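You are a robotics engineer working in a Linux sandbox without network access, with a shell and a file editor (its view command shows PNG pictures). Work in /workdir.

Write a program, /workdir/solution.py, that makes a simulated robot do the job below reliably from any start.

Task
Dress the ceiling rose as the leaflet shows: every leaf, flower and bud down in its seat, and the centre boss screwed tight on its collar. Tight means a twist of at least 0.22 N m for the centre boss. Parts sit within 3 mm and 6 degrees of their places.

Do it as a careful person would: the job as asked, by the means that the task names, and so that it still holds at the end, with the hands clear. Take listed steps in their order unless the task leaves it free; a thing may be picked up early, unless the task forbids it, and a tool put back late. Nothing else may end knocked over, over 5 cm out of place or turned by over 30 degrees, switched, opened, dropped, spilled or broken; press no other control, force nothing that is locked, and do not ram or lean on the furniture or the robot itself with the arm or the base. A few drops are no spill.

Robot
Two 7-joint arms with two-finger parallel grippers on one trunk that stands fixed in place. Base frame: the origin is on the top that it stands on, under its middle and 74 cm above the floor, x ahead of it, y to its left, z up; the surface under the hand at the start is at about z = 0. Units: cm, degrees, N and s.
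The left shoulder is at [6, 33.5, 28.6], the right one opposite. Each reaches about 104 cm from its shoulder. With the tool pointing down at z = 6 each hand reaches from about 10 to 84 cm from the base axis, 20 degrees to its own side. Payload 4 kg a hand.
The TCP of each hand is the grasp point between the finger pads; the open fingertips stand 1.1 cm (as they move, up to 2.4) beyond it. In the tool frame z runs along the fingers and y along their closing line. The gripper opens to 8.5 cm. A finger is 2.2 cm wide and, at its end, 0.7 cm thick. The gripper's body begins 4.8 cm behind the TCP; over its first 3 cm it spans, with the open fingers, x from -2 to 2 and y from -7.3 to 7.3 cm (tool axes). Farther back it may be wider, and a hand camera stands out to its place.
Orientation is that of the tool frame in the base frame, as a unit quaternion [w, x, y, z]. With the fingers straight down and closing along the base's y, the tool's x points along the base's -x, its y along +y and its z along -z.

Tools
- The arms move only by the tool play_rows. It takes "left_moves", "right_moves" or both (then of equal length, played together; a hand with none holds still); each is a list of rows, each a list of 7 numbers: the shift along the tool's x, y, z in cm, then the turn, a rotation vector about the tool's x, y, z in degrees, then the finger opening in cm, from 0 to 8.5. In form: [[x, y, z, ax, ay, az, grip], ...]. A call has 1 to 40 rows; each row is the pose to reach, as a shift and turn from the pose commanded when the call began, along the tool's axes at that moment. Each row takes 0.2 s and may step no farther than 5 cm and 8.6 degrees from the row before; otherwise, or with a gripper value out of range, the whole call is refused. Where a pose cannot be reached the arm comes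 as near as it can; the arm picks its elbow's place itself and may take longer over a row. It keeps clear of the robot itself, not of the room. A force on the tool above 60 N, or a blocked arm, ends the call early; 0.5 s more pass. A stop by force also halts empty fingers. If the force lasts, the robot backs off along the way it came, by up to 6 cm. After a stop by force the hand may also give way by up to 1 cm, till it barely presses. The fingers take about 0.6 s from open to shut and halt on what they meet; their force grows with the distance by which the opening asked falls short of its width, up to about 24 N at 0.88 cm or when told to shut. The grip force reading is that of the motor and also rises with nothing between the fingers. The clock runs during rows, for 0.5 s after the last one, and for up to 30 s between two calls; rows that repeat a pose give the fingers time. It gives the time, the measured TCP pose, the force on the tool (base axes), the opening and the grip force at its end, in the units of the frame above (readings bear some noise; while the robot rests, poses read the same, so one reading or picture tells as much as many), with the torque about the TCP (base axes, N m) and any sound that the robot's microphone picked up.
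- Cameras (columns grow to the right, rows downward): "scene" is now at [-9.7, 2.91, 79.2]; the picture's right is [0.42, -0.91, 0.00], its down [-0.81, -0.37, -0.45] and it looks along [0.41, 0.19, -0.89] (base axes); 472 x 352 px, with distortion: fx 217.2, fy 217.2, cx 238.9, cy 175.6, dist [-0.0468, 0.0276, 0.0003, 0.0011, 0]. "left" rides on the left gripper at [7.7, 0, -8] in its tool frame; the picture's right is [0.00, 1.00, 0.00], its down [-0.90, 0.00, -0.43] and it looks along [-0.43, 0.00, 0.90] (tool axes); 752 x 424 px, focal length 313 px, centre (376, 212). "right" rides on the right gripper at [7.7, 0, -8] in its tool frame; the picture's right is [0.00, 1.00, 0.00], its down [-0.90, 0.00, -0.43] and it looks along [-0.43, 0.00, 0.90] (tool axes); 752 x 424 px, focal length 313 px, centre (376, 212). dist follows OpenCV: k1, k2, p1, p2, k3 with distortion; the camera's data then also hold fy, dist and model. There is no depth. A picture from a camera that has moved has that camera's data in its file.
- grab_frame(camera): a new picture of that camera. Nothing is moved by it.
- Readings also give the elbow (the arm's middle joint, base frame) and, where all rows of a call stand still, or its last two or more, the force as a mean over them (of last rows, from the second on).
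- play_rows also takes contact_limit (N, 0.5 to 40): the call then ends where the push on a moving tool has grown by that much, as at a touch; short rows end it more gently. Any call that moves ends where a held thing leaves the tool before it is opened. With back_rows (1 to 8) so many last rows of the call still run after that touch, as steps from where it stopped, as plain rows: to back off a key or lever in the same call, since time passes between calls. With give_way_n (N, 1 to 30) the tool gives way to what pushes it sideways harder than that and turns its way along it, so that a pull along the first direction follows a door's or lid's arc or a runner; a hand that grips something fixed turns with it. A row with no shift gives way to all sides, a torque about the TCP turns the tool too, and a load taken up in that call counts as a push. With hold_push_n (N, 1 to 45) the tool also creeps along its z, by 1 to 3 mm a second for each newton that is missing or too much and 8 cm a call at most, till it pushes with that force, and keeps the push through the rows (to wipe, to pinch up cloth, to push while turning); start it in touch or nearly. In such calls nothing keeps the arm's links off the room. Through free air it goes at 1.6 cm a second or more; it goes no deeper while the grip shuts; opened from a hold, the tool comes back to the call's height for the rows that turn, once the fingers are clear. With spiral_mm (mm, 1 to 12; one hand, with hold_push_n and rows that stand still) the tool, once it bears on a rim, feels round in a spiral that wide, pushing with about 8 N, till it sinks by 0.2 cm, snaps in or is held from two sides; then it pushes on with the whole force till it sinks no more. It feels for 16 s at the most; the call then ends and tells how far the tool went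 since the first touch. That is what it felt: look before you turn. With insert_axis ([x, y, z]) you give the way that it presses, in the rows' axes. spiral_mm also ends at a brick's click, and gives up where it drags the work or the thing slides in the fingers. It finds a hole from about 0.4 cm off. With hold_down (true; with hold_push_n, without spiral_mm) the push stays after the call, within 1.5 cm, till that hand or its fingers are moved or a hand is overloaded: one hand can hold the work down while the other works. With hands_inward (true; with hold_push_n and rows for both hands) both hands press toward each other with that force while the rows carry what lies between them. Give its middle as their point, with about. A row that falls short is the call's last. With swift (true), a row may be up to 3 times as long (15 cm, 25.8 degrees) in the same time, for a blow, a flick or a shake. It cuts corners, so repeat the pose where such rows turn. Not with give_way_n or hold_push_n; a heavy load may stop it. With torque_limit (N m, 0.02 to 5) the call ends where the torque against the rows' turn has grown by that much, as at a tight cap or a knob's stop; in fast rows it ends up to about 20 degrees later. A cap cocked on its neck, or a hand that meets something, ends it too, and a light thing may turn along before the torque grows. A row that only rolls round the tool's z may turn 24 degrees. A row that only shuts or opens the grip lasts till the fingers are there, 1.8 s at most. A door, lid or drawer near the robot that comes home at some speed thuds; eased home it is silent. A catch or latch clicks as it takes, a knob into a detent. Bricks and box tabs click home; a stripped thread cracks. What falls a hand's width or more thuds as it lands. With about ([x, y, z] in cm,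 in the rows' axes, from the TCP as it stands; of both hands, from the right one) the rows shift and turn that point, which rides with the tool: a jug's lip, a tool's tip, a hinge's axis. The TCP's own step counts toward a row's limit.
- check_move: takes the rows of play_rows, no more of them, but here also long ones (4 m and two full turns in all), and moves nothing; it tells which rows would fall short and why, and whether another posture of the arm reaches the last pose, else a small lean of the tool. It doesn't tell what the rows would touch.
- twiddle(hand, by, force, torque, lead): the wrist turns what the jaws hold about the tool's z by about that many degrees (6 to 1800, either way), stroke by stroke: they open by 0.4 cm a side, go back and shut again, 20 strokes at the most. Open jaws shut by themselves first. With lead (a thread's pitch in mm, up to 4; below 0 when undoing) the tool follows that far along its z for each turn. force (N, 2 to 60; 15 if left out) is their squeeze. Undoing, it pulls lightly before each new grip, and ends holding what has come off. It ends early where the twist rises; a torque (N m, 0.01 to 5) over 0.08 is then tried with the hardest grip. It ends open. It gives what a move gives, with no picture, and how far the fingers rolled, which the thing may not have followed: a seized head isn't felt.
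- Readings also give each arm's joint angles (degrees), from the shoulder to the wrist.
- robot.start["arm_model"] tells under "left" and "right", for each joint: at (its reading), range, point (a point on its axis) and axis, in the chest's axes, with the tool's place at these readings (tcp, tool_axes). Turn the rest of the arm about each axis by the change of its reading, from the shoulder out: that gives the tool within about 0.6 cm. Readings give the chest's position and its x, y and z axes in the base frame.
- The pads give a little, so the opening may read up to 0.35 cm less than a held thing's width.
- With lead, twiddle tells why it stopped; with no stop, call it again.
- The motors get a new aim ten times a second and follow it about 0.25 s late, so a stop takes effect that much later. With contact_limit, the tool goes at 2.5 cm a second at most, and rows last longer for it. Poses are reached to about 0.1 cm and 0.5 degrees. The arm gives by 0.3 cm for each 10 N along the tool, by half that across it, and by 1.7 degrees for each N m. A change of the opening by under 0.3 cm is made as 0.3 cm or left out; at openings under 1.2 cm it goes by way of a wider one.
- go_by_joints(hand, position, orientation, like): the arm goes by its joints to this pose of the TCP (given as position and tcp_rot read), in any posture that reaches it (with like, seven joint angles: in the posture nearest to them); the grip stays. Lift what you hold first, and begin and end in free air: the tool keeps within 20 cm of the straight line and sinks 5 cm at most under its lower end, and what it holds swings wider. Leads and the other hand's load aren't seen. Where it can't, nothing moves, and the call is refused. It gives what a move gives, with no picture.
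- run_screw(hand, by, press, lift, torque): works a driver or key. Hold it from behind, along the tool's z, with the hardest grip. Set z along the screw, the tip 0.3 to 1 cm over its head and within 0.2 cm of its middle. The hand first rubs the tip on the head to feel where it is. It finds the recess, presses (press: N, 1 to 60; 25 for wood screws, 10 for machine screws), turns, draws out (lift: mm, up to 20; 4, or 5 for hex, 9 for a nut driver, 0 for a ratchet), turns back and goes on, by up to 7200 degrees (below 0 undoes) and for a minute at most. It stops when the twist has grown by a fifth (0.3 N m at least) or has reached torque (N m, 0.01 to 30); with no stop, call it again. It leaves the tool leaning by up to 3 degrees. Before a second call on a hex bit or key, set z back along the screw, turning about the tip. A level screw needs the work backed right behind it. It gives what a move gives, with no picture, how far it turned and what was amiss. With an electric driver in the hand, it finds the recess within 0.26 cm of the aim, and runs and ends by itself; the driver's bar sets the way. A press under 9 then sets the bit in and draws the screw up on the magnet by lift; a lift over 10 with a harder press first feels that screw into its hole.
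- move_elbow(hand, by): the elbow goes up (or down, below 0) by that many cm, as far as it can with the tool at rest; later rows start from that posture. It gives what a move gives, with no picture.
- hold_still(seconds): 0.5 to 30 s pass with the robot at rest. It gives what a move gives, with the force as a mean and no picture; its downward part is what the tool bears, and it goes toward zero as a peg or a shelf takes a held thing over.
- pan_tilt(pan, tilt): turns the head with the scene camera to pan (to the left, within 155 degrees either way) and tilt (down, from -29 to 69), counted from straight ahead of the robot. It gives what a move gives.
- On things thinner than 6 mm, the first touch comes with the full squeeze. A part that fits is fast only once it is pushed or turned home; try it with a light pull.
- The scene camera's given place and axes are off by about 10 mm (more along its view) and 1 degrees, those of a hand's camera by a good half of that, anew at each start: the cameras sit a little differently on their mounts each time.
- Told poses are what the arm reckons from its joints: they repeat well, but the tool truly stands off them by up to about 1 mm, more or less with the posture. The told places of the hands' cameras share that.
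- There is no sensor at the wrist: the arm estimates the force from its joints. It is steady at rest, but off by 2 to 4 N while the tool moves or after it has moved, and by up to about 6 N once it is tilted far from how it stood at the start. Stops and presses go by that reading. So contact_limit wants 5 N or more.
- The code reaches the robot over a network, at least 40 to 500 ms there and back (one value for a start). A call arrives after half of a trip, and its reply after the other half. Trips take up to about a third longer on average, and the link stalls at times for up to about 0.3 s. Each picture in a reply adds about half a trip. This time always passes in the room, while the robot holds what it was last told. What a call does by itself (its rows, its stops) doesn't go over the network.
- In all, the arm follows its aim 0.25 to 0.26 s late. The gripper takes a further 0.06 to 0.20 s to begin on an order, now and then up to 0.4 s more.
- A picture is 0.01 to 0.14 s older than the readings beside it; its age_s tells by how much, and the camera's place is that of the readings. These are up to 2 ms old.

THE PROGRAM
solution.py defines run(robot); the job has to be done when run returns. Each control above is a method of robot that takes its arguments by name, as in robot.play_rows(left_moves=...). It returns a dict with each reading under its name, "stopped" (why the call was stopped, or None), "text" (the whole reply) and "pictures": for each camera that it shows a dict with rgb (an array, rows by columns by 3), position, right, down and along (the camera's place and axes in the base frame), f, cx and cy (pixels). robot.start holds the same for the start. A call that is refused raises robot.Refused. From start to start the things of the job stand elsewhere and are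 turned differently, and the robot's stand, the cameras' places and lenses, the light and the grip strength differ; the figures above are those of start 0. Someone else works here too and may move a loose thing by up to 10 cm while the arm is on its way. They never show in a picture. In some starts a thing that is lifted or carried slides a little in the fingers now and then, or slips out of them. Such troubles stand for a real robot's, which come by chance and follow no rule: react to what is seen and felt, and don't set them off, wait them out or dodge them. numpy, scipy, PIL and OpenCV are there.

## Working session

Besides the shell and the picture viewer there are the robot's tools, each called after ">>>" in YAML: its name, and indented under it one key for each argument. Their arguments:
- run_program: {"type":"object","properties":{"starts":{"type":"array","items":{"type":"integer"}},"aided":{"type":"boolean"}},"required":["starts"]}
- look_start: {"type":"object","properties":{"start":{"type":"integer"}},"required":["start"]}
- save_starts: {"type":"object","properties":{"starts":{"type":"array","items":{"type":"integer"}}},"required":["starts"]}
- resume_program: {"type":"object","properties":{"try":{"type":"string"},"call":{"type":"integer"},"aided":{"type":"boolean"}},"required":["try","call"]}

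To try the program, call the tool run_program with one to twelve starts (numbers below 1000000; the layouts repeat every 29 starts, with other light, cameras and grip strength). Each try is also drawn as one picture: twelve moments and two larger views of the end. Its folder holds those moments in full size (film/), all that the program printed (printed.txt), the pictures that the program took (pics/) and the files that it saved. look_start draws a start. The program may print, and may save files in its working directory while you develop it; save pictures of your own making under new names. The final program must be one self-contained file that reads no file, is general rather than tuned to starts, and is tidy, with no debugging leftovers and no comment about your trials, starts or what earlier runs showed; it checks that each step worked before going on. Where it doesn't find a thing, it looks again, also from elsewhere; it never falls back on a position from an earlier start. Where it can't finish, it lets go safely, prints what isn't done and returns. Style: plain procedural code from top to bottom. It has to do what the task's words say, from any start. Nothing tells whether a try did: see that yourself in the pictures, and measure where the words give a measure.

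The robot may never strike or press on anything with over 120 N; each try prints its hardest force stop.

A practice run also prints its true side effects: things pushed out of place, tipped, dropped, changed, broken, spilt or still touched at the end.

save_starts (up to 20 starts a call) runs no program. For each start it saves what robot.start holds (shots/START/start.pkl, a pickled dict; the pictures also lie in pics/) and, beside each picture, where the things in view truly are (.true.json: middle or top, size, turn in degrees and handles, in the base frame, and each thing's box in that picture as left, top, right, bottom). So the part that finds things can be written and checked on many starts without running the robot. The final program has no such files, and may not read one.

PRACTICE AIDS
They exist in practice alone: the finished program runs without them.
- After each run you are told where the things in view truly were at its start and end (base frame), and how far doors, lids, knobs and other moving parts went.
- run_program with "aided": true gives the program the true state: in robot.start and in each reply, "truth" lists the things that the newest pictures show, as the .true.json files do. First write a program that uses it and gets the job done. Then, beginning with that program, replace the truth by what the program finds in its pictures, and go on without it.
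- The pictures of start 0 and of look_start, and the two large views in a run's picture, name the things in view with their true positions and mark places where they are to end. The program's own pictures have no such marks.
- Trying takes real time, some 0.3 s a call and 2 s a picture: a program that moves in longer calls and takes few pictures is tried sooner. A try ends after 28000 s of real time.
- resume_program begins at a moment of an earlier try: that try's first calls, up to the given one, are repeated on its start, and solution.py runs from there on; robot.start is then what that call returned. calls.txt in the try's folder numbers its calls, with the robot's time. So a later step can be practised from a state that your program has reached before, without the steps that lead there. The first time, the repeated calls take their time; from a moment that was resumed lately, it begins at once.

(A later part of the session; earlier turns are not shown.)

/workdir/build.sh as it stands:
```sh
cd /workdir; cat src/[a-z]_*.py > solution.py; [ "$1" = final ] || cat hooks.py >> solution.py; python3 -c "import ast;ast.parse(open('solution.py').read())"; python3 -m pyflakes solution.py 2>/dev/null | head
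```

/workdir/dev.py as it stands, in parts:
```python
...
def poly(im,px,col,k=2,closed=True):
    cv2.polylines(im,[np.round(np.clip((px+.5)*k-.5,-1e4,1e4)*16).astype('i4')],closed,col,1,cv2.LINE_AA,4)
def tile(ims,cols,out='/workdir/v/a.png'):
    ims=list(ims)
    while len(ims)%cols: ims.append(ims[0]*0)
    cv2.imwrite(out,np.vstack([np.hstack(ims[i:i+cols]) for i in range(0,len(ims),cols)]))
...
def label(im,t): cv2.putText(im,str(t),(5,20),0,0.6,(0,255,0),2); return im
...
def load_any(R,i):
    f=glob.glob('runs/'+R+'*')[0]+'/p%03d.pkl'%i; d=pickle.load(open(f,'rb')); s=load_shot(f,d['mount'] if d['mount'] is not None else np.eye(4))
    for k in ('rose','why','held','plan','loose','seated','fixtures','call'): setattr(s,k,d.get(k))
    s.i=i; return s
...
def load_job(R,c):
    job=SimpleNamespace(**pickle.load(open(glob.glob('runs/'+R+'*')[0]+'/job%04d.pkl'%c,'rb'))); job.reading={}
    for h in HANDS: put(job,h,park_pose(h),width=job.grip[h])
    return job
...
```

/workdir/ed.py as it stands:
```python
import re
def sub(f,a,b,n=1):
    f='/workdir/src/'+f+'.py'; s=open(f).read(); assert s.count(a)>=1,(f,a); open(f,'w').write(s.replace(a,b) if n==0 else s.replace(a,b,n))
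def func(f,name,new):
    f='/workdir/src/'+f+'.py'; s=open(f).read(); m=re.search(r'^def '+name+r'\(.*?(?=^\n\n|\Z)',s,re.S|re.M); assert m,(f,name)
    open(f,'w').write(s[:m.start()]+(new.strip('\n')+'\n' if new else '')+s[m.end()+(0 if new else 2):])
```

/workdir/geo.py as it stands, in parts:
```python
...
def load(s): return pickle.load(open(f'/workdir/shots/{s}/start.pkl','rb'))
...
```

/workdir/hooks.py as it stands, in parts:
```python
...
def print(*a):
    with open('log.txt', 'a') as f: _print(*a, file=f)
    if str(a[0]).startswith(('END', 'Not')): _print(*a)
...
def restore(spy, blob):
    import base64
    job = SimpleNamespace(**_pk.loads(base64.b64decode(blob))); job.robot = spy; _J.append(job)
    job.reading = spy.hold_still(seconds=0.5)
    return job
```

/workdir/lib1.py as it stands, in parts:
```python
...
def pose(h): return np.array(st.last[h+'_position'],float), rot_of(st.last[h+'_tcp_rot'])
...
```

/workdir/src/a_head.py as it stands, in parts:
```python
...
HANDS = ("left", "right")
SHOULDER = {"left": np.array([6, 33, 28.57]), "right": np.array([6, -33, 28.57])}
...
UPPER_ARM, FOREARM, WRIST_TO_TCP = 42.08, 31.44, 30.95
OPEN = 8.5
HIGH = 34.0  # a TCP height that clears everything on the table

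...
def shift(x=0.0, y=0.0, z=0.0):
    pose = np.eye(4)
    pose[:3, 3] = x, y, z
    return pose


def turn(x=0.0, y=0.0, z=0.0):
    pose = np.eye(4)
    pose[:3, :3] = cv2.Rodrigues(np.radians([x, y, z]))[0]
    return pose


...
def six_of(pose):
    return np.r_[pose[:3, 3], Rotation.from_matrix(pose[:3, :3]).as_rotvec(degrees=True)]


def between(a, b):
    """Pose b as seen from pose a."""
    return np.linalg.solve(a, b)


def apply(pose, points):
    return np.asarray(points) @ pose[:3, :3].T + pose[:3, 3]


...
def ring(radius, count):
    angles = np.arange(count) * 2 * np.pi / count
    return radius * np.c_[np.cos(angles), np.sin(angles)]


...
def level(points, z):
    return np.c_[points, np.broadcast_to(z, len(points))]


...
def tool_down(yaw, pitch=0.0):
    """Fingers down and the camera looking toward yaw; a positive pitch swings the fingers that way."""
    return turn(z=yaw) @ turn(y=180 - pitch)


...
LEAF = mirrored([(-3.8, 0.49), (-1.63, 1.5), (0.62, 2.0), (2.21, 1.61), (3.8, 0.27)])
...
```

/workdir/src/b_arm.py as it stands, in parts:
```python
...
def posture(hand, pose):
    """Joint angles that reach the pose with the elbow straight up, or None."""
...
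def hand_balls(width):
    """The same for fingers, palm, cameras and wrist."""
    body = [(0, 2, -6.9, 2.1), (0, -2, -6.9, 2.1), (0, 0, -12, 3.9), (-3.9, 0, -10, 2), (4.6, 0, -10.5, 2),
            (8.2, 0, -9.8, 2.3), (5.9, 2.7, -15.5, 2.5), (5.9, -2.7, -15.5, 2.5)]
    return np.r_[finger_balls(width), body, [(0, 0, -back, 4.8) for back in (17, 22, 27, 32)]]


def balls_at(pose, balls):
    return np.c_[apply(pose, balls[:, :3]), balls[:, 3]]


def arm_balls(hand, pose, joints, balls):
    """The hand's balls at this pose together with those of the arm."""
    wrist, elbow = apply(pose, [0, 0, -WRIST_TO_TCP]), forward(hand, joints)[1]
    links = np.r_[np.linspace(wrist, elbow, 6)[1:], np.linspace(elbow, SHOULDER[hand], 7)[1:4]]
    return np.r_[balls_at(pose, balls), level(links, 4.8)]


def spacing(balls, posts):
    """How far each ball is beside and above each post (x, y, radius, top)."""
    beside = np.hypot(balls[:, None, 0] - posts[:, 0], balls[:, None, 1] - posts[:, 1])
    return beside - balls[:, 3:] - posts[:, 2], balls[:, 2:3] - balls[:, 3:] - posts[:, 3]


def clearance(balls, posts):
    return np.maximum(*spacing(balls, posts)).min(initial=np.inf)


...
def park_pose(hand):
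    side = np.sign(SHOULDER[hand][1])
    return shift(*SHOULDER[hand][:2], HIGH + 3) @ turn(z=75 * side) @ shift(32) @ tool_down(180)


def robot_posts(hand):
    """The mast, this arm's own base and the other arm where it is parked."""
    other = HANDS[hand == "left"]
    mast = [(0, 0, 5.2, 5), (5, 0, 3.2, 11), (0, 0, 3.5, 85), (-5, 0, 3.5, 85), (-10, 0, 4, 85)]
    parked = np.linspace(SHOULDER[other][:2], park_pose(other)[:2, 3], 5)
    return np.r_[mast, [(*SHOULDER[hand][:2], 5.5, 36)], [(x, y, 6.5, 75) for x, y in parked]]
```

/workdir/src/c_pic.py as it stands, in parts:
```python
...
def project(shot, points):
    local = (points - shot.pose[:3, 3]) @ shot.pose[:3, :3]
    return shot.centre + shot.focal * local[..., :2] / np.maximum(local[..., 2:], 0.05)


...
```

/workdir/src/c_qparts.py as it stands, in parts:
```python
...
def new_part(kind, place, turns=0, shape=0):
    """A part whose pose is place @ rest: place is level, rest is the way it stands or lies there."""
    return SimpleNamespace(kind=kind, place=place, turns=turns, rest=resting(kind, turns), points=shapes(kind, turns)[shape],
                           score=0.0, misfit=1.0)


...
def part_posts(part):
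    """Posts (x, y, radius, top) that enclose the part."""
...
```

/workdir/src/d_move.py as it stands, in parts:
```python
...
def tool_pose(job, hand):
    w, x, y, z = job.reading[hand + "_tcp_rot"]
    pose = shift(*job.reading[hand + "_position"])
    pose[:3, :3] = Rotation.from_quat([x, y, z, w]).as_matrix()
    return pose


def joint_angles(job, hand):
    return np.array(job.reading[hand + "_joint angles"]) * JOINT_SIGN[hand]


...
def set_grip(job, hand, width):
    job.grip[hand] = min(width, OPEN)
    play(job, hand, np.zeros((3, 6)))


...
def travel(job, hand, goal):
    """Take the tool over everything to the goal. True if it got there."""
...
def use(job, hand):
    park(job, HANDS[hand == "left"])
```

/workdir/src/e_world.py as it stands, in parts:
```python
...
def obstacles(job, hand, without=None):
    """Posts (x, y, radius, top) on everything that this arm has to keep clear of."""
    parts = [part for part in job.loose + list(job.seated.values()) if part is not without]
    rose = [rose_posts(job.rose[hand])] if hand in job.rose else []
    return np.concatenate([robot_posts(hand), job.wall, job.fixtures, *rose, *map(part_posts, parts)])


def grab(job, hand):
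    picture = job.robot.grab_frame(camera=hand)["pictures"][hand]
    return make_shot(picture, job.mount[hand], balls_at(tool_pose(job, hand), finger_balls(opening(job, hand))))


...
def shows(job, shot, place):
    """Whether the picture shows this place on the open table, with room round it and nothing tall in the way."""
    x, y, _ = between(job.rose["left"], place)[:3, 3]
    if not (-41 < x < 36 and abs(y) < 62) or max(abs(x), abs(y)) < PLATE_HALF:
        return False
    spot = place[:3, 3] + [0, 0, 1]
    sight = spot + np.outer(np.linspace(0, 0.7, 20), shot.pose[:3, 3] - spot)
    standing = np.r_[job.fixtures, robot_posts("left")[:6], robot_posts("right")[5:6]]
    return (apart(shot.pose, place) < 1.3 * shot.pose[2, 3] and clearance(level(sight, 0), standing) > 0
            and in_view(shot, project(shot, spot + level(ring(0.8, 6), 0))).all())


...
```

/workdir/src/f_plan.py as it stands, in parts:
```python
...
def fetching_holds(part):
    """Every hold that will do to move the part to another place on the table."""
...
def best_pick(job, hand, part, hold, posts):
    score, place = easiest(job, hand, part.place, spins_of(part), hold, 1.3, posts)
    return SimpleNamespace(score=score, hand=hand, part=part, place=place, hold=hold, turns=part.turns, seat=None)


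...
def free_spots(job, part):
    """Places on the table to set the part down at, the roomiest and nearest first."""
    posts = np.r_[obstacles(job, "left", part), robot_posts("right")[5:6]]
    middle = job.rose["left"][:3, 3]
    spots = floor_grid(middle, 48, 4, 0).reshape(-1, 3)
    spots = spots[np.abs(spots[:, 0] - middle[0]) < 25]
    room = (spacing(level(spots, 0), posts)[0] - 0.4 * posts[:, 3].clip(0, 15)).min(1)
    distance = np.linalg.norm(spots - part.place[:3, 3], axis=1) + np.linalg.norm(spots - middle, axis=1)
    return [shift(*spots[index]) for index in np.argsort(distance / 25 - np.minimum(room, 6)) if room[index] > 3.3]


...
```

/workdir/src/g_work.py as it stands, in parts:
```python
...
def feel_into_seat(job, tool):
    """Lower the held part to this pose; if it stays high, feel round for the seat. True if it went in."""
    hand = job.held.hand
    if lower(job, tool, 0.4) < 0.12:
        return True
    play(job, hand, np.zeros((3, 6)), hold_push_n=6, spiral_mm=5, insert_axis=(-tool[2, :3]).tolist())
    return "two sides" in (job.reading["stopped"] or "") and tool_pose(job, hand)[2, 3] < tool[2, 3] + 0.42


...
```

```bash
cd /workdir; export OMP_NUM_THREADS=1; cat > t.py <<'E'
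from dev import *
ims=[]
for R,i in (('020_start12',130),('020_start12',198),('020_start2',98),('020_start0',66),('020_start15',54),('020_start20',87)):
    s=load_any(R,i); im=(255*(s.rgb[:,:,::-1]/255)**0.6).astype('u1').copy()
    for x,y,r,top in np.r_[robot_posts('left')[:6],robot_posts('right')[5:6]]:
        for z in (0,min(top,5),min(top,11)):
            P=level(ring(r,30)+[x,y],z)
            if apply(np.linalg.inv(s.pose),P)[:,2].min()>1: poly(im,project(s,P),(0,255,0),1)
    ims.append(cv2.resize(label(im,R+' %d'%i),None,fx=.8,fy=.8,interpolation=cv2.INTER_AREA))
tile(ims,2)
E
python3 t.py; grep -h "play_" runs/020_start*/trace.txt | grep -o "\] [a-z].*" | cut -c1-70 | sed 's/[0-9.]\+/N/g' | sort | uniq -c | sort -rn | grep -v '\] wN FN' | head; grep -n "felt False" -B1 runs/020_start0/log.txt | head -3; grep -E '^(61[5-9]|62[0-9]) ' runs/020_start0/trace.txt | cut -c1-200
```

```text
    876 ] wN F[N, -N, N] 
    709 ] wN F[N, -N, -N] 
    608 ] wN F[-N, N, N] 
    570 ] wN F[-N, -N, N] 
    535 ] wN F[N, N, -N] 
    499 ] wN F[N, N, N] 
    349 ] wN F[-N, -N, -N] 
    323 ] wN F[-N, N, -N] 
     36 ] wN F[N, -N, N] stopped in row N (right hand): the force on
     25 ] wN F[N, -N, N] stopped in row N (left hand): the force on 
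23-   sink 0.12 w1.72
24:   felt False 0.11
--
615 play_ left  -> [25.42, 65.46, 2.78] [-59.3, 36.4, 0.5, 119.6, -1.6, 23.9, -52.1] w5.32 F[2.5, -2.0, 1.2] 
616 play_ left  -> [25.43, 65.47, 2.8] [-59.2, 36.3, 0.5, 119.6, -1.6, 23.9, -52.1] w4.0 F[2.6, -2.0, 1.4] 
617 play_ left  -> [25.37, 65.49, 7.03] [-58.9, 30.5, 1.1, 118.1, -1.7, 31.2, -51.9] w4.0 F[1.0, -2.3, 1.6] 
618 go_by left [32.  59.6  7. ] [-46.  30.   0. 119.  -1.  31. -43.] -> [32.05, 59.61, 6.98] [-44.8, 30.1, 1.5, 119.2, -1.8, 30.6, -41.8] w4.0 F[0.0, -1.8, -0.2] 
619 go_by left [37.  52.4  6.9] [-32.  30.   0. 120.  -1.  30. -33.] -> [36.99, 52.38, 6.9] [-32.2, 29.8, 0.3, 120.3, -0.6, 30.0, -32.7] w4.0 F[0.8, -0.4, 1.3] 
620 go_by left [40.  44.4  7. ] [-19.  29.   0. 121.  -1.  30. -22.] -> [40.0, 44.33, 7.0] [-18.5, 29.0, 0.6, 121.7, -1.3, 29.2, -21.3] w4.0 F[2.0, -0.8, 1.7] 
621 go_by left [41.1 36.   7. ] [ -5.  29.   0. 123.  -1.  29. -12.] -> [41.11, 35.91, 7.02] [-5.4, 28.6, -0.2, 122.6, -0.3, 28.8, -12.3] w4.0 F[2.7, -1.6, -1.2] 
622 go_by left [40.1 27.8  9.2] [  8.  25.   0. 123.  -0.  33.  -2.] -> [40.08, 27.75, 9.23] [8.5, 25.0, 0.1, 122.5, -0.3, 32.9, -1.9] w4.0 F[1.6, -0.7, 0.1] 
623 go_by left [37.3 20.1  9.2] [ 22.  24.   0. 124.  -0.  32.   8.] -> [37.28, 20.13, 9.17] [21.5, 24.5, -0.5, 123.8, -0.2, 31.9, 8.3] w4.0 F[0.0, -0.9, -0.1] 
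624 play_ left  -> [37.24, 20.21, 6.73] [21.3, 27.9, -0.6, 125.3, -0.2, 27.1, 8.3] w4.0 F[0.2, 0.0, 1.6] 
625 play_ left  -> [37.24, 20.11, 6.74] [21.5, 28.0, -0.5, 125.2, -0.2, 27.1, 8.2] w4.0 F[0.5, 0.1, 1.3] 
626 play_ left  -> [37.35, 20.11, 6.72] [22.1, 28.2, -0.1, 124.8, 0.4, 27.4, 7.9] w4.0 F[1.4, 0.1, 1.7] 
627 play_ left  -> [37.26, 20.1, 6.71] [21.4, 28.0, -0.5, 125.2, -0.2, 27.0, 8.2] w4.0 F[1.1, 0.6, 1.1] 
628 play_ left  -> [37.25, 20.21, 6.81] [21.3, 27.9, -0.6, 125.2, -0.2, 27.1, 8.4] w4.0 F[-0.4, 1.3, -0.2] 
```

View /workdir/v/a.png

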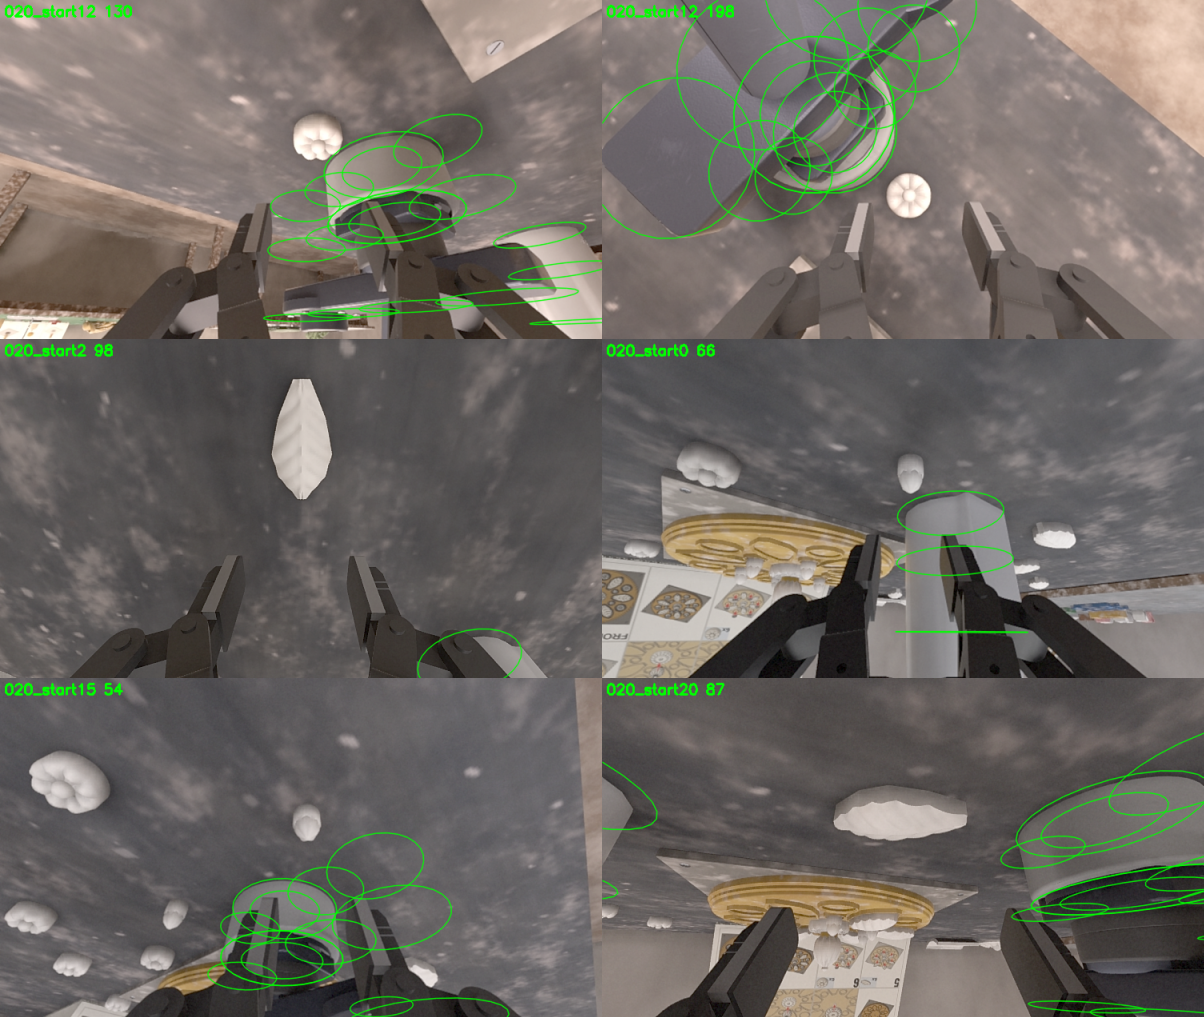

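```bash
cd /workdir; export OMP_NUM_THREADS=1; cat exp.sh; cat e3.py | head -20; ls runs/020_start12/job*.pkl | head -3; sed -n '225,250p' runs/020_start7/calls.txt | cut -c1-100 | head -3;  ls runs/020_start7/job*.pkl | head -2; grep -h "spiral\|felt round\|two sides\|sank\|sinks" runs/020_start*/trace.txt | sed 's/.*F\[[^]]*\] //' | sort | uniq -c; grep -E '^(63[0-5]) ' runs/020_start0/trace.txt | cut -c1-200
```

```text
# usage: sh exp.sh run_folder/jobNNNN.pkl experiment.py
cd /workdir; sh build.sh; [ -n "$1" ] && echo "BLOB = '$(base64 -w0 runs/$1)'" >> solution.py; cat $2 >> solution.py
def experiment(spy):
    job = restore(spy, BLOB); h = 'right'; job.grip[h] = 0
    t0 = tool_pose(job, h); print(joint_angles(job, h))
    def where(): return (tool_pose(job, h)[:3, 3] - t0[:3, 3]).round(2), joint_angles(job, h)[[2, 6]], opening(job, h), job.reading[h + '_ft_force']
    def pull():
        z = tool_pose(job, h)
        slide(job, h, shift(z=.5) @ z, pace=.1, contact_limit=8); print(' pull', where(), bool(job.reading['stopped']))
        slide(job, h, shift(z=-.3) @ z, pace=.1, contact_limit=5); print(' back', where())
    pull()
    for k in range(5):
        play(job, h, [(0, 0, .1, 0, 0, 11 * i) for i in (0, 1, 2, 2)])
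        print('TURN', where(), job.reading['stopped']); pull()
    grab(job, h)
    call(job, "twiddle", hand=h, by=1500, force=15, torque=0.32, lead=1.4); print(where(), job.reading['stopped'], job.reading['fingers rolled'], job.reading['strokes'])
    call(job, "twiddle", hand=h, by=1500, force=15, torque=0.32, lead=1.4); print(where(), job.reading['stopped'], job.reading['fingers rolled'], job.reading['strokes'])
    grab(job, h)
runs/020_start12/job0187.pkl
runs/020_start12/job0224.pkl
runs/020_start12/job0247.pkl
225 344.7 s go_by_joints
226 346.1 s go_by_joints
227 347.7 s go_by_joints
runs/020_start7/job0184.pkl
runs/020_start7/job0211.pkl
      8 stopped in row 3 (left hand): it sank and bears again, or is
     17 stopped in row 3 (right hand): it sank and bears again, or i
630 play_ left  -> [37.38, 20.12, 6.16] [21.7, 28.8, -0.3, 125.7, 0.0, 25.3, 8.0] w4.0 F[1.7, -0.8, 1.9] 
631 play_ left  -> [37.37, 20.22, 6.22] [21.1, 28.8, -0.6, 125.3, -0.2, 26.2, 8.4] w4.0 F[1.5, -0.6, 1.0] 
632 play_ left  -> [37.27, 20.13, 6.21] [21.4, 28.8, -0.6, 125.4, -0.2, 26.1, 8.2] w4.0 F[1.1, -1.0, 1.2] 
633 play_ left  -> [37.43, 20.1, 6.3] [22.2, 28.8, 0.0, 125.0, 0.2, 26.6, 7.5] w4.0 F[-0.1, -1.6, 0.5] 
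634 play_ left  -> [37.4, 20.16, 5.6] [21.3, 29.8, -0.6, 125.5, 0.0, 24.9, 8.3] w4.0 F[0.3, -0.8, 1.8] stopped in row 10 (left hand): the force on the tool changed
635 play_ left  -> [37.4, 20.23, 5.4] [19.3, 30.3, -2.4, 125.3, 1.0, 24.9, 11.0] w4.0 F[-10.4, -6.4, 8.2] 
```

```bash
cd /workdir; export OMP_NUM_THREADS=1; cat > p.py <<'E'
from ed import *
sub('g_work','''    return "two sides" in (job.reading["stopped"] or "") and tool_pose(job, hand)[2, 3] < tool[2, 3] + 0.42
''','''    return tool_pose(job, hand)[2, 3] < tool[2, 3] + (0.7 if "two sides" in (job.reading["stopped"] or "") else 0.35)
''')
E
python3 p.py; cat > e4.py <<'E'
def experiment(spy):
    job = restore(spy, BLOB); job.loose = [p for p in job.loose]
    def aim(cam, target, roll):
        z = np.array(target, float) - cam; z /= np.linalg.norm(z); x = np.cross(z, [0, 0, 1]); x /= np.linalg.norm(x)
        C = shift(*cam); C[:3, :3] = np.c_[x, np.cross(z, x), z]
        return C @ turn(z=roll) @ np.linalg.inv(job.camera)
    for h, cams in (('left', [((-3, 22, 22), (-3, 0, 12)), ((-14, 20, 22), (-3, 0, 12)), ((26, 6, 22), (0, 0, 14)), ((12, 22, 22), (-3, 0, 12))]), ('right', [((-3, -22, 22), (-3, 0, 12)), ((-14, -20, 22), (-3, 0, 12)), ((12, -22, 22), (-3, 0, 12))])):
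        use(job, h); set_grip(job, h, OPEN)
        for cam, target in cams:
            for roll in (0, 90, -90, 180, 45, -45):
                T = aim(np.array(cam, float), target, roll); q = posture(h, T)
                if q is not None and clearance(arm_balls(h, T, q, hand_balls(OPEN)), obstacles(job, h)) > 1.5 and travel(job, h, T):
                    print('shot', h, cam, roll, spy.n); grab(job, h); break
E
sh exp.sh 020_start7/job0184.pkl e4.py; sed -n '183,185p' runs/020_start7/calls.txt
```

```text
183 277.0 s go_by_joints
184 277.1 s grab_frame
185 284.8 s play_rows
```

>>> resume_program:
  try: "020_start7"
  call: 183

```text
start 7: the program ran to its end; ended at 506 s after 163 calls; force stops 0; side effects: none; picture: runs/021_start7/film.png
truly, at the start (base frame, cm): plaster leaf middle [5.2, 15.0, 1.0], turned -130.0 degrees; plaster flower middle [31.2, -33.2, 1.0], turned 25.0 degrees; plaster bud middle [24.1, -38.0, 1.3], turned -42.0 degrees; plaster leaf middle [23.9, 12.0, 1.0], turned -131.0 degrees; plaster flower middle [39.0, -39.5, 1.0], turned -165.0 degrees; plaster bud middle [53.5, -23.4, 1.3], turned -166.0 degrees; plaster leaf middle [26.2, 34.9, 1.0], turned -38.0 degrees; plaster flower middle [40.5, -52.9, 1.0], turned -141.0 degrees; plaster bud middle [36.0, -45.6, 1.3], turned 4.0 degrees; plaster leaf middle [38.4, 35.5, 1.0], turned -166.0 degrees; plaster flower middle [17.6, -30.3, 1.0], turned -4.0 degrees; plaster bud middle [51.0, -41.7, 1.3], turned 116.0 degrees; plaster leaf middle [49.8, 16.1, 1.0], turned -60.0 degrees; plaster bud middle [37.7, -29.6, 1.3], turned 116.0 degrees; plaster leaf middle [40.1, 14.0, 1.0], turned 95.0 degrees; plaster flower middle [51.5, -33.8, 1.0], turned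 -88.0 degrees
truly, at the end (base frame, cm): plaster leaf middle [5.2, 15.0, 1.0], turned -130.0 degrees; plaster bud middle [24.1, -38.0, 1.3], turned -42.0 degrees; plaster leaf middle [23.9, 12.0, 1.0], turned -131.0 degrees; plaster flower middle [39.0, -39.5, 1.0], turned -165.0 degrees; plaster bud middle [53.5, -23.4, 1.3], turned -166.0 degrees; plaster leaf middle [26.2, 34.9, 1.0], turned -38.0 degrees; plaster flower middle [40.5, -52.9, 1.0], turned -141.0 degrees; plaster bud middle [36.0, -45.6, 1.3], turned 4.0 degrees; plaster leaf middle [38.4, 35.5, 1.0], turned -166.0 degrees; plaster flower middle [17.6, -30.3, 1.0], turned -4.0 degrees; plaster leaf middle [49.8, 16.1, 1.0], turned -60.0 degrees; plaster flower middle [14.2, -38.3, 1.0], turned -138.0 degrees; plaster leaf middle [40.1, 14.0, 1.0], turned 95.0 degrees; fluted collar middle [15.5, 21.6, 0.7], turned 40.0 degrees; centre boss middle [38.4, 23.9, 1.7], turned -7.0 degrees
END 162 7 505.7 seated 0 cpu 3
```

```bash
cd /workdir; export OMP_NUM_THREADS=1; cat runs/021_start7/log.txt | cut -c1-150| grep -v via; cat > t.py <<'E'
from dev import *
ims=[]
for i in range(7):
    s=load_any('021',i); im=(255*(s.rgb[:,:,::-1]/255)**0.6).astype('u1').copy()
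    # rectify on the plane facing the camera through the mast
    side=abs(s.pose[1,3])>10
    u=np.arange(-20,15,.1); v=np.arange(45,-2,-.1); U,V=np.meshgrid(u,v)
    P=np.dstack([U,0*U,V]) if side else np.dstack([0*U,U+2.5,V])
    px=project(s,P).astype('f4'); r=cv2.remap(im,px[...,0],px[...,1],1)
    for k in range(-20,15,5): r[:,int((k+20)*10)]=(0,160,0) if k else (0,0,255)
    for k in range(0,45,5): r[int((45-k)*10)]=(0,160,0)
    ims.append(label(r,'%d %s'%(i,s.pose[:3,3].round())))
tile(ims,4)
E
python3 t.py
```

```text
shot left (-3, 22, 22) -90 0
shot left (-14, 20, 22) 180 1
shot left (26, 6, 22) 90 2
shot left (12, 22, 22) 90 3
shot right (-3, -22, 22) 90 4
shot right (-14, -20, 22) 180 5
   REFUSED 148 go_by_joints it found no way there; nothing moved
shot right (12, -22, 22) -90 6
END 162 7 505.7 seated 0 cpu 3
```

View /workdir/v/a.png

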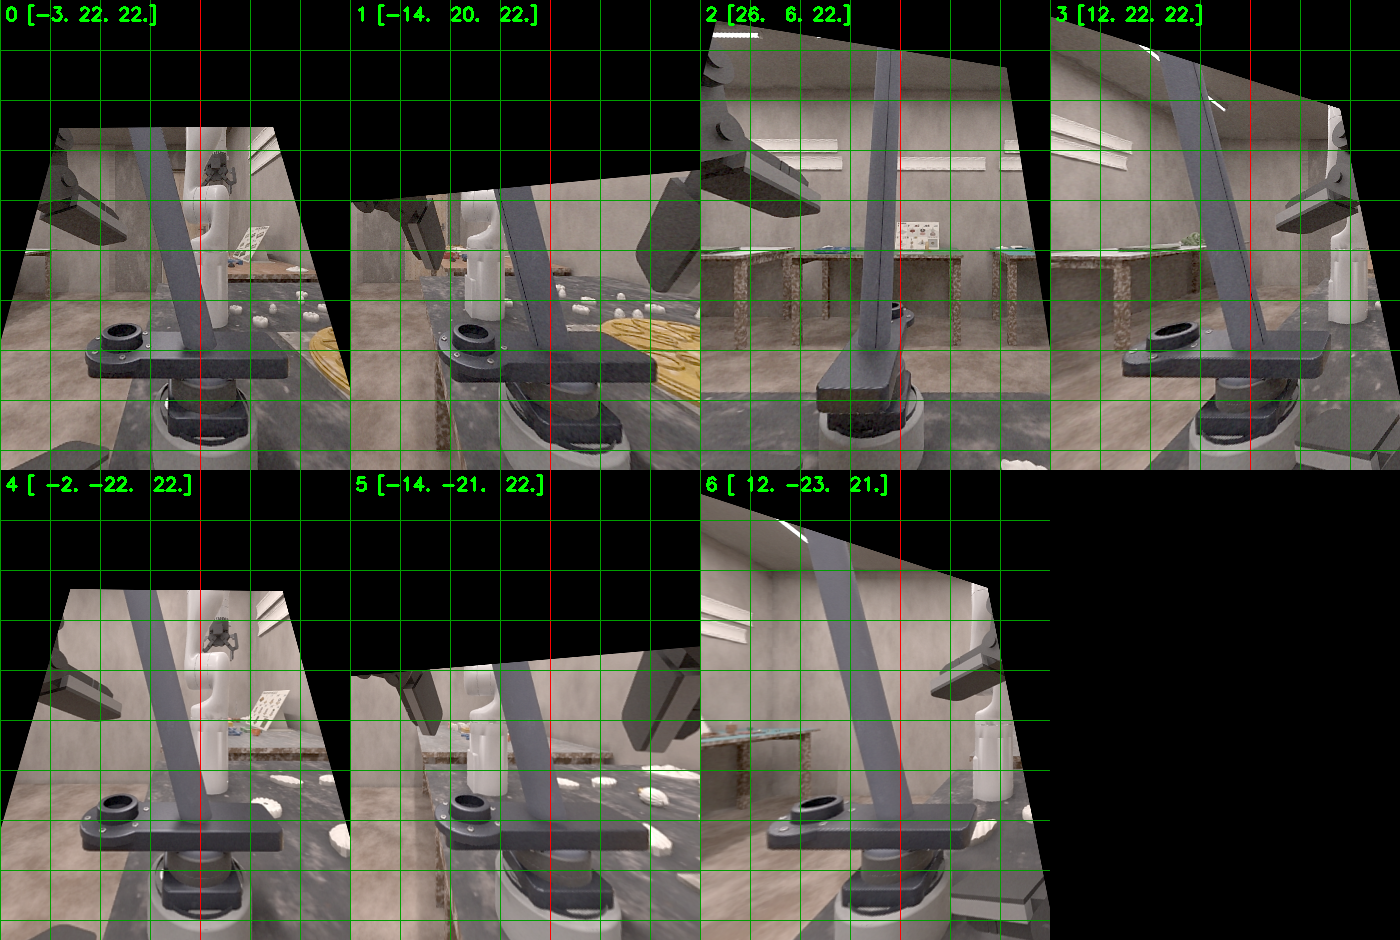

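```bash
cd /workdir; export OMP_NUM_THREADS=1; cat > e5.py <<'E'
def experiment(spy):
    job = restore(spy, BLOB); rng = np.random.default_rng(1); out = []
    for h in HANDS:
        use(job, h); sg = np.sign(SHOULDER[h][1]); set_grip(job, h, 4.7)
        for home, things in ((shift(24, 12 * sg, 14) @ tool_down(180 - 45 * sg), ('mast', 'own', 'other')), (shift(-14, 15 * sg, 14) @ tool_down(180 - 135 * sg), ('mast', 'own'))):
            if not travel(job, h, home): continue
            T0 = tool_pose(job, h); q0 = joint_angles(job, h); n = 0
            for _ in range(40000):
                what = things[n % len(things)]
                c = {'mast': (rng.uniform(-10, 6), 0), 'own': SHOULDER[h][:2], 'other': -SHOULDER[h][:2] * [-1, 1]}[what]
                a = rng.uniform(0, 6.283); d = np.array([np.cos(a), np.sin(a)]); z = rng.choice([2, 2, 6, 10])
                R = tool_down(rng.uniform(-180, 180), rng.uniform(-45, 45))
                P = [shift(*(c + d * r), z) @ R for r in np.arange(19, 1, -.5)]
                C = []; posts = robot_posts(h)
                for T in P:
                    q = posture(h, T)
                    if q is None or abs(q[0] - q0[0]) > 50 or abs(q[6] - q0[6]) > 130 or abs(q[4] - q0[4]) > 70: break
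                    C.append(clearance(balls_at(T, hand_balls(4.7)), posts))
                    if clearance(arm_balls(h, T, q, hand_balls(4.7))[-8:], posts) < 1.5 or C[-1] < -4: break
                if len(C) < 8 or C[0] < 3 or C[-1] > -3: continue
                P = P[:len(C)]
                rows = [[*map(float, six_of(between(T0, T))), 4.7] for T in P]
                r = spy.r.check_move(**{h + '_moves': rows})
                out.append((h, what, P, C, r['text'], {k: v for k, v in r.items() if k not in ('text', 'pictures')})); n += 1
                if n >= 36: break
    _pk.dump(out, open('probe.pkl', 'wb'))
E
sh exp.sh 020_start7/job0184.pkl e5.py
```

```text
(no output)
```

>>> resume_program:
  try: "020_start7"
  call: 183

```text
start 7: the program ran to its end; ended at 442 s after 217 calls; force stops 0; side effects: none; picture: runs/022_start7/film.png
truly, at the start (base frame, cm): plaster leaf middle [5.2, 15.0, 1.0], turned -130.0 degrees; plaster flower middle [31.2, -33.2, 1.0], turned 25.0 degrees; plaster bud middle [24.1, -38.0, 1.3], turned -42.0 degrees; plaster leaf middle [23.9, 12.0, 1.0], turned -131.0 degrees; plaster flower middle [39.0, -39.5, 1.0], turned -165.0 degrees; plaster bud middle [53.5, -23.4, 1.3], turned -166.0 degrees; plaster leaf middle [26.2, 34.9, 1.0], turned -38.0 degrees; plaster flower middle [40.5, -52.9, 1.0], turned -141.0 degrees; plaster bud middle [36.0, -45.6, 1.3], turned 4.0 degrees; plaster leaf middle [38.4, 35.5, 1.0], turned -166.0 degrees; plaster flower middle [17.6, -30.3, 1.0], turned -4.0 degrees; plaster bud middle [51.0, -41.7, 1.3], turned 116.0 degrees; plaster leaf middle [49.8, 16.1, 1.0], turned -60.0 degrees; plaster bud middle [37.7, -29.6, 1.3], turned 116.0 degrees;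 plaster leaf middle [40.1, 14.0, 1.0], turned 95.0 degrees; plaster flower middle [51.5, -33.8, 1.0], turned -88.0 degrees
truly, at the end (base frame, cm): plaster leaf middle [5.2, 15.0, 1.0], turned -130.0 degrees; plaster flower middle [31.2, -33.2, 1.0], turned 25.0 degrees; plaster bud middle [24.1, -38.0, 1.3], turned -42.0 degrees; plaster leaf middle [23.9, 12.0, 1.0], turned -131.0 degrees; plaster flower middle [39.0, -39.5, 1.0], turned -165.0 degrees; plaster bud middle [53.5, -23.4, 1.3], turned -166.0 degrees; plaster leaf middle [26.2, 34.9, 1.0], turned -38.0 degrees; plaster flower middle [40.5, -52.9, 1.0], turned -141.0 degrees; plaster bud middle [36.0, -45.6, 1.3], turned 4.0 degrees; plaster leaf middle [38.4, 35.5, 1.0], turned -166.0 degrees; plaster flower middle [17.6, -30.3, 1.0], turned -4.0 degrees; plaster bud middle [51.0, -41.7, 1.3], turned 116.0 degrees; plaster leaf middle [49.8, 16.1, 1.0], turned -60.0 degrees; plaster flower middle [14.2, -38.3, 1.0], turned -138.0 degrees; plaster bud middle [37.7, -29.6, 1.3], turned 116.0 degrees; plaster leaf middle [40.1, 14.0, 1.0], turned 95.0 degrees
END 74 0 424.5 seated 0 cpu 46
```

```bash
cd /workdir; export OMP_NUM_THREADS=1; python3 - <<'E'
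import pickle,glob
O=pickle.load(open(glob.glob('runs/022*/probe.pkl')[0],'rb')); print(len(O))
for o in O[:3]: print(o[0],o[1],len(o[3]),o[4][:900],'\n')
E
```

```text
143
left mast 36 left hand would fall short: row 26, 27, 28, 29, 30, 31, 32, 33, 34, 35, 36 (row 26: the arm would meet the robot's body; short by 0.6 cm and 0.0 degrees; no clear posture reaches the last pose from here) 

left own 32 left hand would fall short: row 29, 30, 31, 32 (row 29: the arm would meet the robot's body; short by 0.7 cm and 0.0 degrees; no clear posture reaches the last pose from here) 

left other 28 left hand would fall short: row 22, 23, 24, 25, 26, 27, 28 (row 22: the arm would meet the robot's body; short by 0.6 cm and 0.0 degrees; no clear posture reaches the last pose from here) 
```

```bash
cd /workdir; export OMP_NUM_THREADS=1; cat > t.py <<'E'
from dev import *
import re
O=pickle.load(open(glob.glob('runs/022*/probe.pkl')[0],'rb')); B=hand_balls(4.7); D=[]
for h,what,P,C,t,_ in O:
    m=re.search(r"row (\d+): the arm would meet the robot's body; short by ([\d.]+) cm and ([\d.]+)",t)
    if not m: print(h,what,t[:100],np.round(C[-1],1)); continue
    k=int(m.group(1))-1
    if k==0: print(h,what,'row1'); continue
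    D.append((h,what,P[k-1],P[k],C[k-1]))
pickle.dump(D,open('v/probe2.pkl','wb'))
for w in ('mast','own','other'):
    c=np.array([d[4] for d in D if d[1]==w]); print(w,len(c),np.percentile(c,[0,10,25,50,75,90,100]).round(1))
for h,what,a,b,c in sorted([d for d in D if d[1]!='other'],key=lambda d:-d[4])[:14]:
    S=np.maximum(*spacing(balls_at(a,B),robot_posts(h))); i,j=np.unravel_index(S.argmin(),S.shape); print(what,round(c,1),B[i].round(1),balls_at(a,B)[i].round(1),robot_posts(h)[j])
E
python3 t.py
```

```text
left other left hand would fall short: row 17, 18, 19 (row 17: the arm would meet the other arm; short by 0.6 c -4.1
left other left hand would fall short: row 15, 16, 17, 18 (row 15: the arm would meet the other arm; short by 0 -4.4
left mast every row is in reach -4.0
left mast every row is in reach -4.2
left mast every row is in reach -4.3
left mast every row is in reach -3.8
left mast every row is in reach -4.4
left mast every row is in reach -4.0
left mast every row is in reach -4.2
left mast every row is in reach -4.1
left mast every row is in reach -3.7
left mast every row is in reach -4.1
left mast every row is in reach -4.3
left mast every row is in reach -4.0
left mast every row is in reach -4.1
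left mast every row is in reach -4.2
left mast every row is in reach -4.3
left mast every row is in reach -4.2
left mast every row is in reach -4.0
right mast every row is in reach -3.8
right other right hand would fall short: row 15, 16, 17, 18, 19, 20 (row 15: the arm would meet the other arm; s -4.4
right mast every row is in reach -4.4
right mast every row is in reach -4.4
right mast every row is in reach -4.4
right mast every row is in reach -4.3
right mast every row is in reach -4.0
right mast every row is in reach -4.1
right mast every row is in reach -3.1
right mast every row is in reach -4.2
right mast every row is in reach -4.2
right mast every row is in reach -3.5
right mast every row is in reach -4.1
right mast every row is in reach -4.2
right mast every row is in reach -4.4
right mast every row is in reach -4.1
right mast every row is in reach -4.3
mast 27 [-3.9 -3.5 -3.2 -2.6 -2.2 -1.2  0.1]
own 59 [-2.7 -2.4 -2.1 -1.6 -0.2  0.5  0.7]
other 21 [-2.3 -2.  -1.4 -1.1 -0.8 -0.7 -0.4]
own 0.7 [-0.8  2.7  1.8  0.4] [12.5 32.6  9.2  0.4] [ 6.  33.   5.5 36. ]
own 0.7 [-0.8 -2.7  1.8  0.4] [ 12.5 -32.5   5.2   0.4] [  6.  -33.    5.5  36. ]
own 0.6 [-0.8 -2.7  1.8  0.4] [ 12.3 -31.9   9.2   0.4] [  6.  -33.    5.5  36. ]
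own 0.6 [-0.8  2.7  1.8  0.4] [12.2 31.3  5.2  0.4] [ 6.  33.   5.5 36. ]
own 0.5 [-0.8 -2.7  1.8  0.4] [ 12.3 -32.    9.2   0.4] [  6.  -33.    5.5  36. ]
own 0.5 [-0.8 -2.7  1.8  0.4] [ 12.4 -33.    5.2   0.4] [  6.  -33.    5.5  36. ]
own 0.5 [-0.8 -2.7  1.8  0.4] [10.9 29.   5.2  0.4] [ 6.  33.   5.5 36. ]
own 0.4 [-0.8  2.7  1.8  0.4] [ 11.3 -29.6   9.2   0.4] [  6.  -33.    5.5  36. ]
own 0.4 [-0.8 -2.7  1.8  0.4] [12.2 32.   9.2  0.4] [ 6.  33.   5.5 36. ]
own 0.4 [-0.8  2.7  1.8  0.4] [ 11.1 -29.5   9.2   0.4] [  6.  -33.    5.5  36. ]
mast 0.1 [ 0.   4.2 -3.4  1.8] [-2.1 -6.8  4.5  1.8] [0.  0.  5.2 5. ]
own -0.0 [-0.8 -2.7  1.8  0.4] [ 0.2 33.4  9.2  0.4] [ 6.  33.   5.5 36. ]
own -0.0 [-0.8  2.7  1.8  0.4] [  0.2 -33.1   5.2   0.4] [  6.  -33.    5.5  36. ]
own -0.0 [-0.8  2.7  1.8  0.4] [  9.4 -28.3   5.2   0.4] [  6.  -33.    5.5  36. ]
```

```bash
cd /workdir; export OMP_NUM_THREADS=1; cat > p.py <<'E'
from ed import *
func('b_arm','robot_posts','''def robot_posts(hand):
    """The mast, both arms' bases, and the other arm where it is parked."""
    other = HANDS[hand == "left"]
    parked = np.linspace(SHOULDER[other][:2], park_pose(other)[:2, 3], 5)
    return np.r_[STAND, [(x, y, 6, 75) for x, y in parked]]
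''')
sub('a_head','OPEN = 8.5\n','''# Posts (x, y, radius, top) round the arms' bases and round the mast: its foot, its plate and its leaning bar.
STAND = np.array([(6, 33, 5.5, 36), (6, -33, 5.5, 36), (0, 0, 5.2, 3.6), (0, 0, 3.7, 9), (5.2, 0, 2.9, 10.6), (-4.5, 0, 2.9, 10.6),
                  (-8.3, 0, 3, 12)] + [(-2.5 * k, 0, 2.3, 17 + 11 * k) for k in range(7)])
OPEN = 8.5
''')
sub('e_world','np.r_[job.fixtures, robot_posts("left")[:6], robot_posts("right")[5:6]]','np.r_[job.fixtures, STAND]')
sub('f_plan','np.r_[obstacles(job, "left", part), robot_posts("right")[5:6]]','np.r_[obstacles(job, "left", part), obstacles(job, "right", part)]')
E
python3 p.py; cat > t.py <<'E'
from dev import *
D=pickle.load(open('v/probe2.pkl','rb')); B=hand_balls(4.7)
for w in ('mast','own','other'):
    c=np.array([clearance(balls_at(d[2],B),robot_posts(d[0])) for d in D if d[1]==w]); print(w,len(c),np.percentile(c,[0,10,25,50,75,90,100]).round(1))
E
python3 t.py; cat > cov.py <<'E'
from dev import *
job=load_job('020_start7',184); job.loose=[]; job.fixtures=np.zeros((0,4)); job.rose={}; job.wall=np.zeros((0,4))
posts={h:obstacles(job,h) for h in HANDS}
def best(part):
    b=-1
    for hold in fetching_holds(part):
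        for h in HANDS:
            b=max(b,best_pick(job,h,part,hold,posts[h]).score)
            if b>1.0: return b
    return b
kind=sys.argv[1]; yaws=range(0,360,30) if kind=='leaf' else [0]; st=3 if kind=='leaf' else 2
for x in range(21,-13,-st):
    row=''
    for y in range(0,50,st):
        n=t=0
        for yaw in yaws:
            p=new_part(kind,shift(x,y)@turn(z=yaw+7)); P=part_posts(p)
            if clearance(np.c_[P[:,:2],0*P[:,0]+1,P[:,2]],STAND[:3])<0.7: continue
            t+=1; n+=best(p)<0.5
        row+='  #' if t==0 else '  .' if n==0 else '%3d'%n
    print('%3d'%x,row,flush=True)
E
(python3 cov.py flower; python3 cov.py bud) > v/o1 & timeout 550 python3 cov.py leaf > v/o2; wait; cat v/o1 v/o2
```

```text
mast 27 [-3.2 -3.1 -2.7 -2.4 -1.6 -0.5  0.1]
own 59 [-2.7 -2.4 -2.1 -1.6 -0.2  0.5  0.7]
other 21 [-1.8 -1.5 -0.9 -0.6 -0.3 -0.2  0.1]
 21   .  .  .  .  .  .  .  .  .  .  .  .  .  .  .  .  .  .  .  .  .  .  .  .  .
 19   .  .  .  .  .  .  .  .  .  .  .  .  .  .  .  .  .  .  .  .  .  .  .  .  .
 17   .  .  .  .  .  .  .  .  .  .  .  .  .  .  .  .  .  .  .  .  .  .  .  .  .
 15   .  .  .  .  .  .  .  .  .  .  .  .  .  .  .  .  .  .  .  .  .  .  .  .  .
 13   .  .  .  .  .  .  .  .  .  .  .  .  .  .  .  #  #  #  #  .  .  .  .  .  .
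 11   .  .  .  .  .  .  .  .  .  .  .  .  .  .  #  #  #  #  #  #  .  .  .  .  .
  9   1  .  .  .  .  .  .  .  .  .  .  .  .  #  #  #  #  #  #  #  #  .  .  .  .
  7   #  #  .  .  .  .  .  .  .  .  .  .  .  #  #  #  #  #  #  #  #  .  .  .  .
  5   #  #  #  .  .  .  .  .  .  .  .  .  .  #  #  #  #  #  #  #  #  .  .  .  .
  3   #  #  #  #  .  .  .  .  .  .  .  .  .  #  #  #  #  #  #  #  #  .  .  .  .
  1   #  #  #  #  .  .  .  .  .  .  .  .  .  .  #  #  #  #  #  #  .  .  .  .  .
 -1   #  #  #  #  .  .  .  .  .  .  .  .  .  .  .  #  #  #  #  .  .  .  .  .  .
 -3   #  #  #  #  .  .  .  .  .  .  .  .  .  .  .  .  .  .  .  .  .  .  .  .  .
 -5   #  #  #  .  .  .  .  .  .  .  .  .  .  .  .  .  .  .  .  .  .  .  .  .  .
 -7   #  #  1  .  .  .  .  .  .  .  .  .  .  .  .  .  .  .  .  .  .  .  .  .  .
 -9   1  1  1  .  .  .  .  .  .  .  .  .  .  .  .  .  .  .  .  .  .  .  .  .  .
-11   1  1  1  .  .  .  .  .  .  .  .  .  .  .  .  .  .  .  .  .  .  .  .  .  .
 21   .  .  .  .  .  .  .  .  .  .  .  .  .  .  .  .  .  .  .  .  .  .  .  .  .
 19   .  .  .  .  .  .  .  .  .  .  .  .  .  .  .  .  .  .  .  .  .  .  .  .  .
 17   .  .  .  .  .  .  .  .  .  .  .  .  .  .  .  .  .  .  .  .  .  .  .  .  .
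 15   .  .  .  .  .  .  .  .  .  .  .  .  .  .  .  .  .  .  .  .  .  .  .  .  .
 13   .  .  .  .  .  .  .  .  .  .  .  .  .  .  .  .  #  #  .  .  .  .  .  .  .
 11   .  .  .  .  .  .  .  .  .  .  .  .  .  .  #  #  #  #  #  #  .  .  .  .  .
  9   1  .  .  .  .  .  .  .  .  .  .  .  .  .  #  #  #  #  #  #  .  .  .  .  .
  7   1  1  .  .  .  .  .  .  .  .  .  .  .  #  #  #  #  #  #  #  #  .  .  .  .
  5   #  #  #  .  .  .  .  .  .  .  .  .  .  #  #  #  #  #  #  #  #  .  .  .  .
  3   #  #  #  #  .  .  .  .  .  .  .  .  .  .  #  #  #  #  #  #  .  .  .  .  .
  1   #  #  #  #  .  .  .  .  .  .  .  .  .  .  #  #  #  #  #  #  .  .  .  .  .
 -1   #  #  #  #  .  .  .  .  .  .  .  .  .  .  .  .  #  #  .  .  .  .  .  .  .
 -3   #  #  #  #  .  .  .  .  .  .  .  .  .  .  .  .  .  .  .  .  .  .  .  .  .
 -5   #  #  #  .  .  .  .  .  .  .  .  .  .  .  .  .  .  .  .  .  .  .  .  .  .
 -7   1  1  1  .  .  .  .  .  .  .  .  .  .  .  .  .  .  .  .  .  .  .  .  .  .
 -9   1  1  1  .  .  .  .  .  .  .  .  .  .  .  .  .  .  .  .  .  .  .  .  .  .
-11   1  1  1  .  .  .  .  .  .  .  .  .  .  .  .  .  .  .  .  .  .  .  .  .  .
 21   .  .  .  .  .  .  .  .  .  .  .  .  .  .  .  .  .
 18   .  .  .  .  .  .  .  .  .  .  .  .  .  .  .  .  .
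 15   .  .  .  .  .  .  .  .  .  .  .  .  .  .  .  .  .
 12   .  .  .  .  .  .  .  .  .  .  #  #  #  .  .  .  .
  9   3  1  .  .  .  .  .  .  .  #  #  #  #  #  .  .  .
  6   #  #  2  .  .  .  .  .  .  #  #  #  #  #  .  .  .
  3   #  #  #  .  .  .  .  .  .  #  #  #  #  #  .  .  .
  0   #  #  #  .  .  .  .  .  .  2  #  #  #  .  .  .  .
 -3   #  #  #  2  .  .  .  .  .  .  .  1  .  .  .  .  .
 -6   #  #  4  2  .  .  .  .  .  .  .  .  .  .  .  .  .
 -9   7 10  8  3  .  .  .  .  .  .  .  .  .  .  .  .  .
-12  12 12  3  .  .  .  .  .  .  .  .  .  .  .  .  .  .
```

```bash
cd /workdir; export OMP_NUM_THREADS=1; cat > t.py <<'E'
from dev import *
L=np.concatenate([np.linspace(a,b,40) for a,b in zip(LEAF,np.roll(LEAF,-1,0))])
for x0 in (0.62,0.3):
  for a in (14,30,35,40,45,60):
    P=apply(turn(z=a),level(L-[x0,0],0)); out=[]
    for c in (0,-.7,.7):
        m=np.abs(P[:,0]-c)<1.15; out.append((P[m,1].min().round(2),P[m,1].max().round(2)))
    print(x0,a,np.array(out).ravel())
E
python3 t.py
```

```text
0.62 14 [-1.98  1.95 -2.    1.94 -1.96  1.95]
0.62 30 [-2.41  2.19 -2.48  2.14 -2.18  2.19]
0.62 35 [-2.54  2.23 -2.67  2.23 -2.29  2.23]
0.62 40 [-2.69  2.26 -2.88  2.26 -2.43  2.26]
0.62 45 [-2.86  2.36 -3.11  2.3  -2.59  2.42]
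0.62 60 [-3.61  2.8  -4.07  2.54 -3.12  2.89]
0.3 14 [-1.91  2.02 -1.92  2.02 -1.9   2.02]
0.3 30 [-2.28  2.35 -2.34  2.23 -2.1   2.35]
0.3 35 [-2.41  2.41 -2.53  2.34 -2.22  2.41]
0.3 40 [-2.55  2.46 -2.74  2.46 -2.34  2.46]
0.3 45 [-2.72  2.57 -2.97  2.51 -2.47  2.62]
0.3 60 [-3.44  3.02 -3.8   2.77 -2.95  3.17]
```

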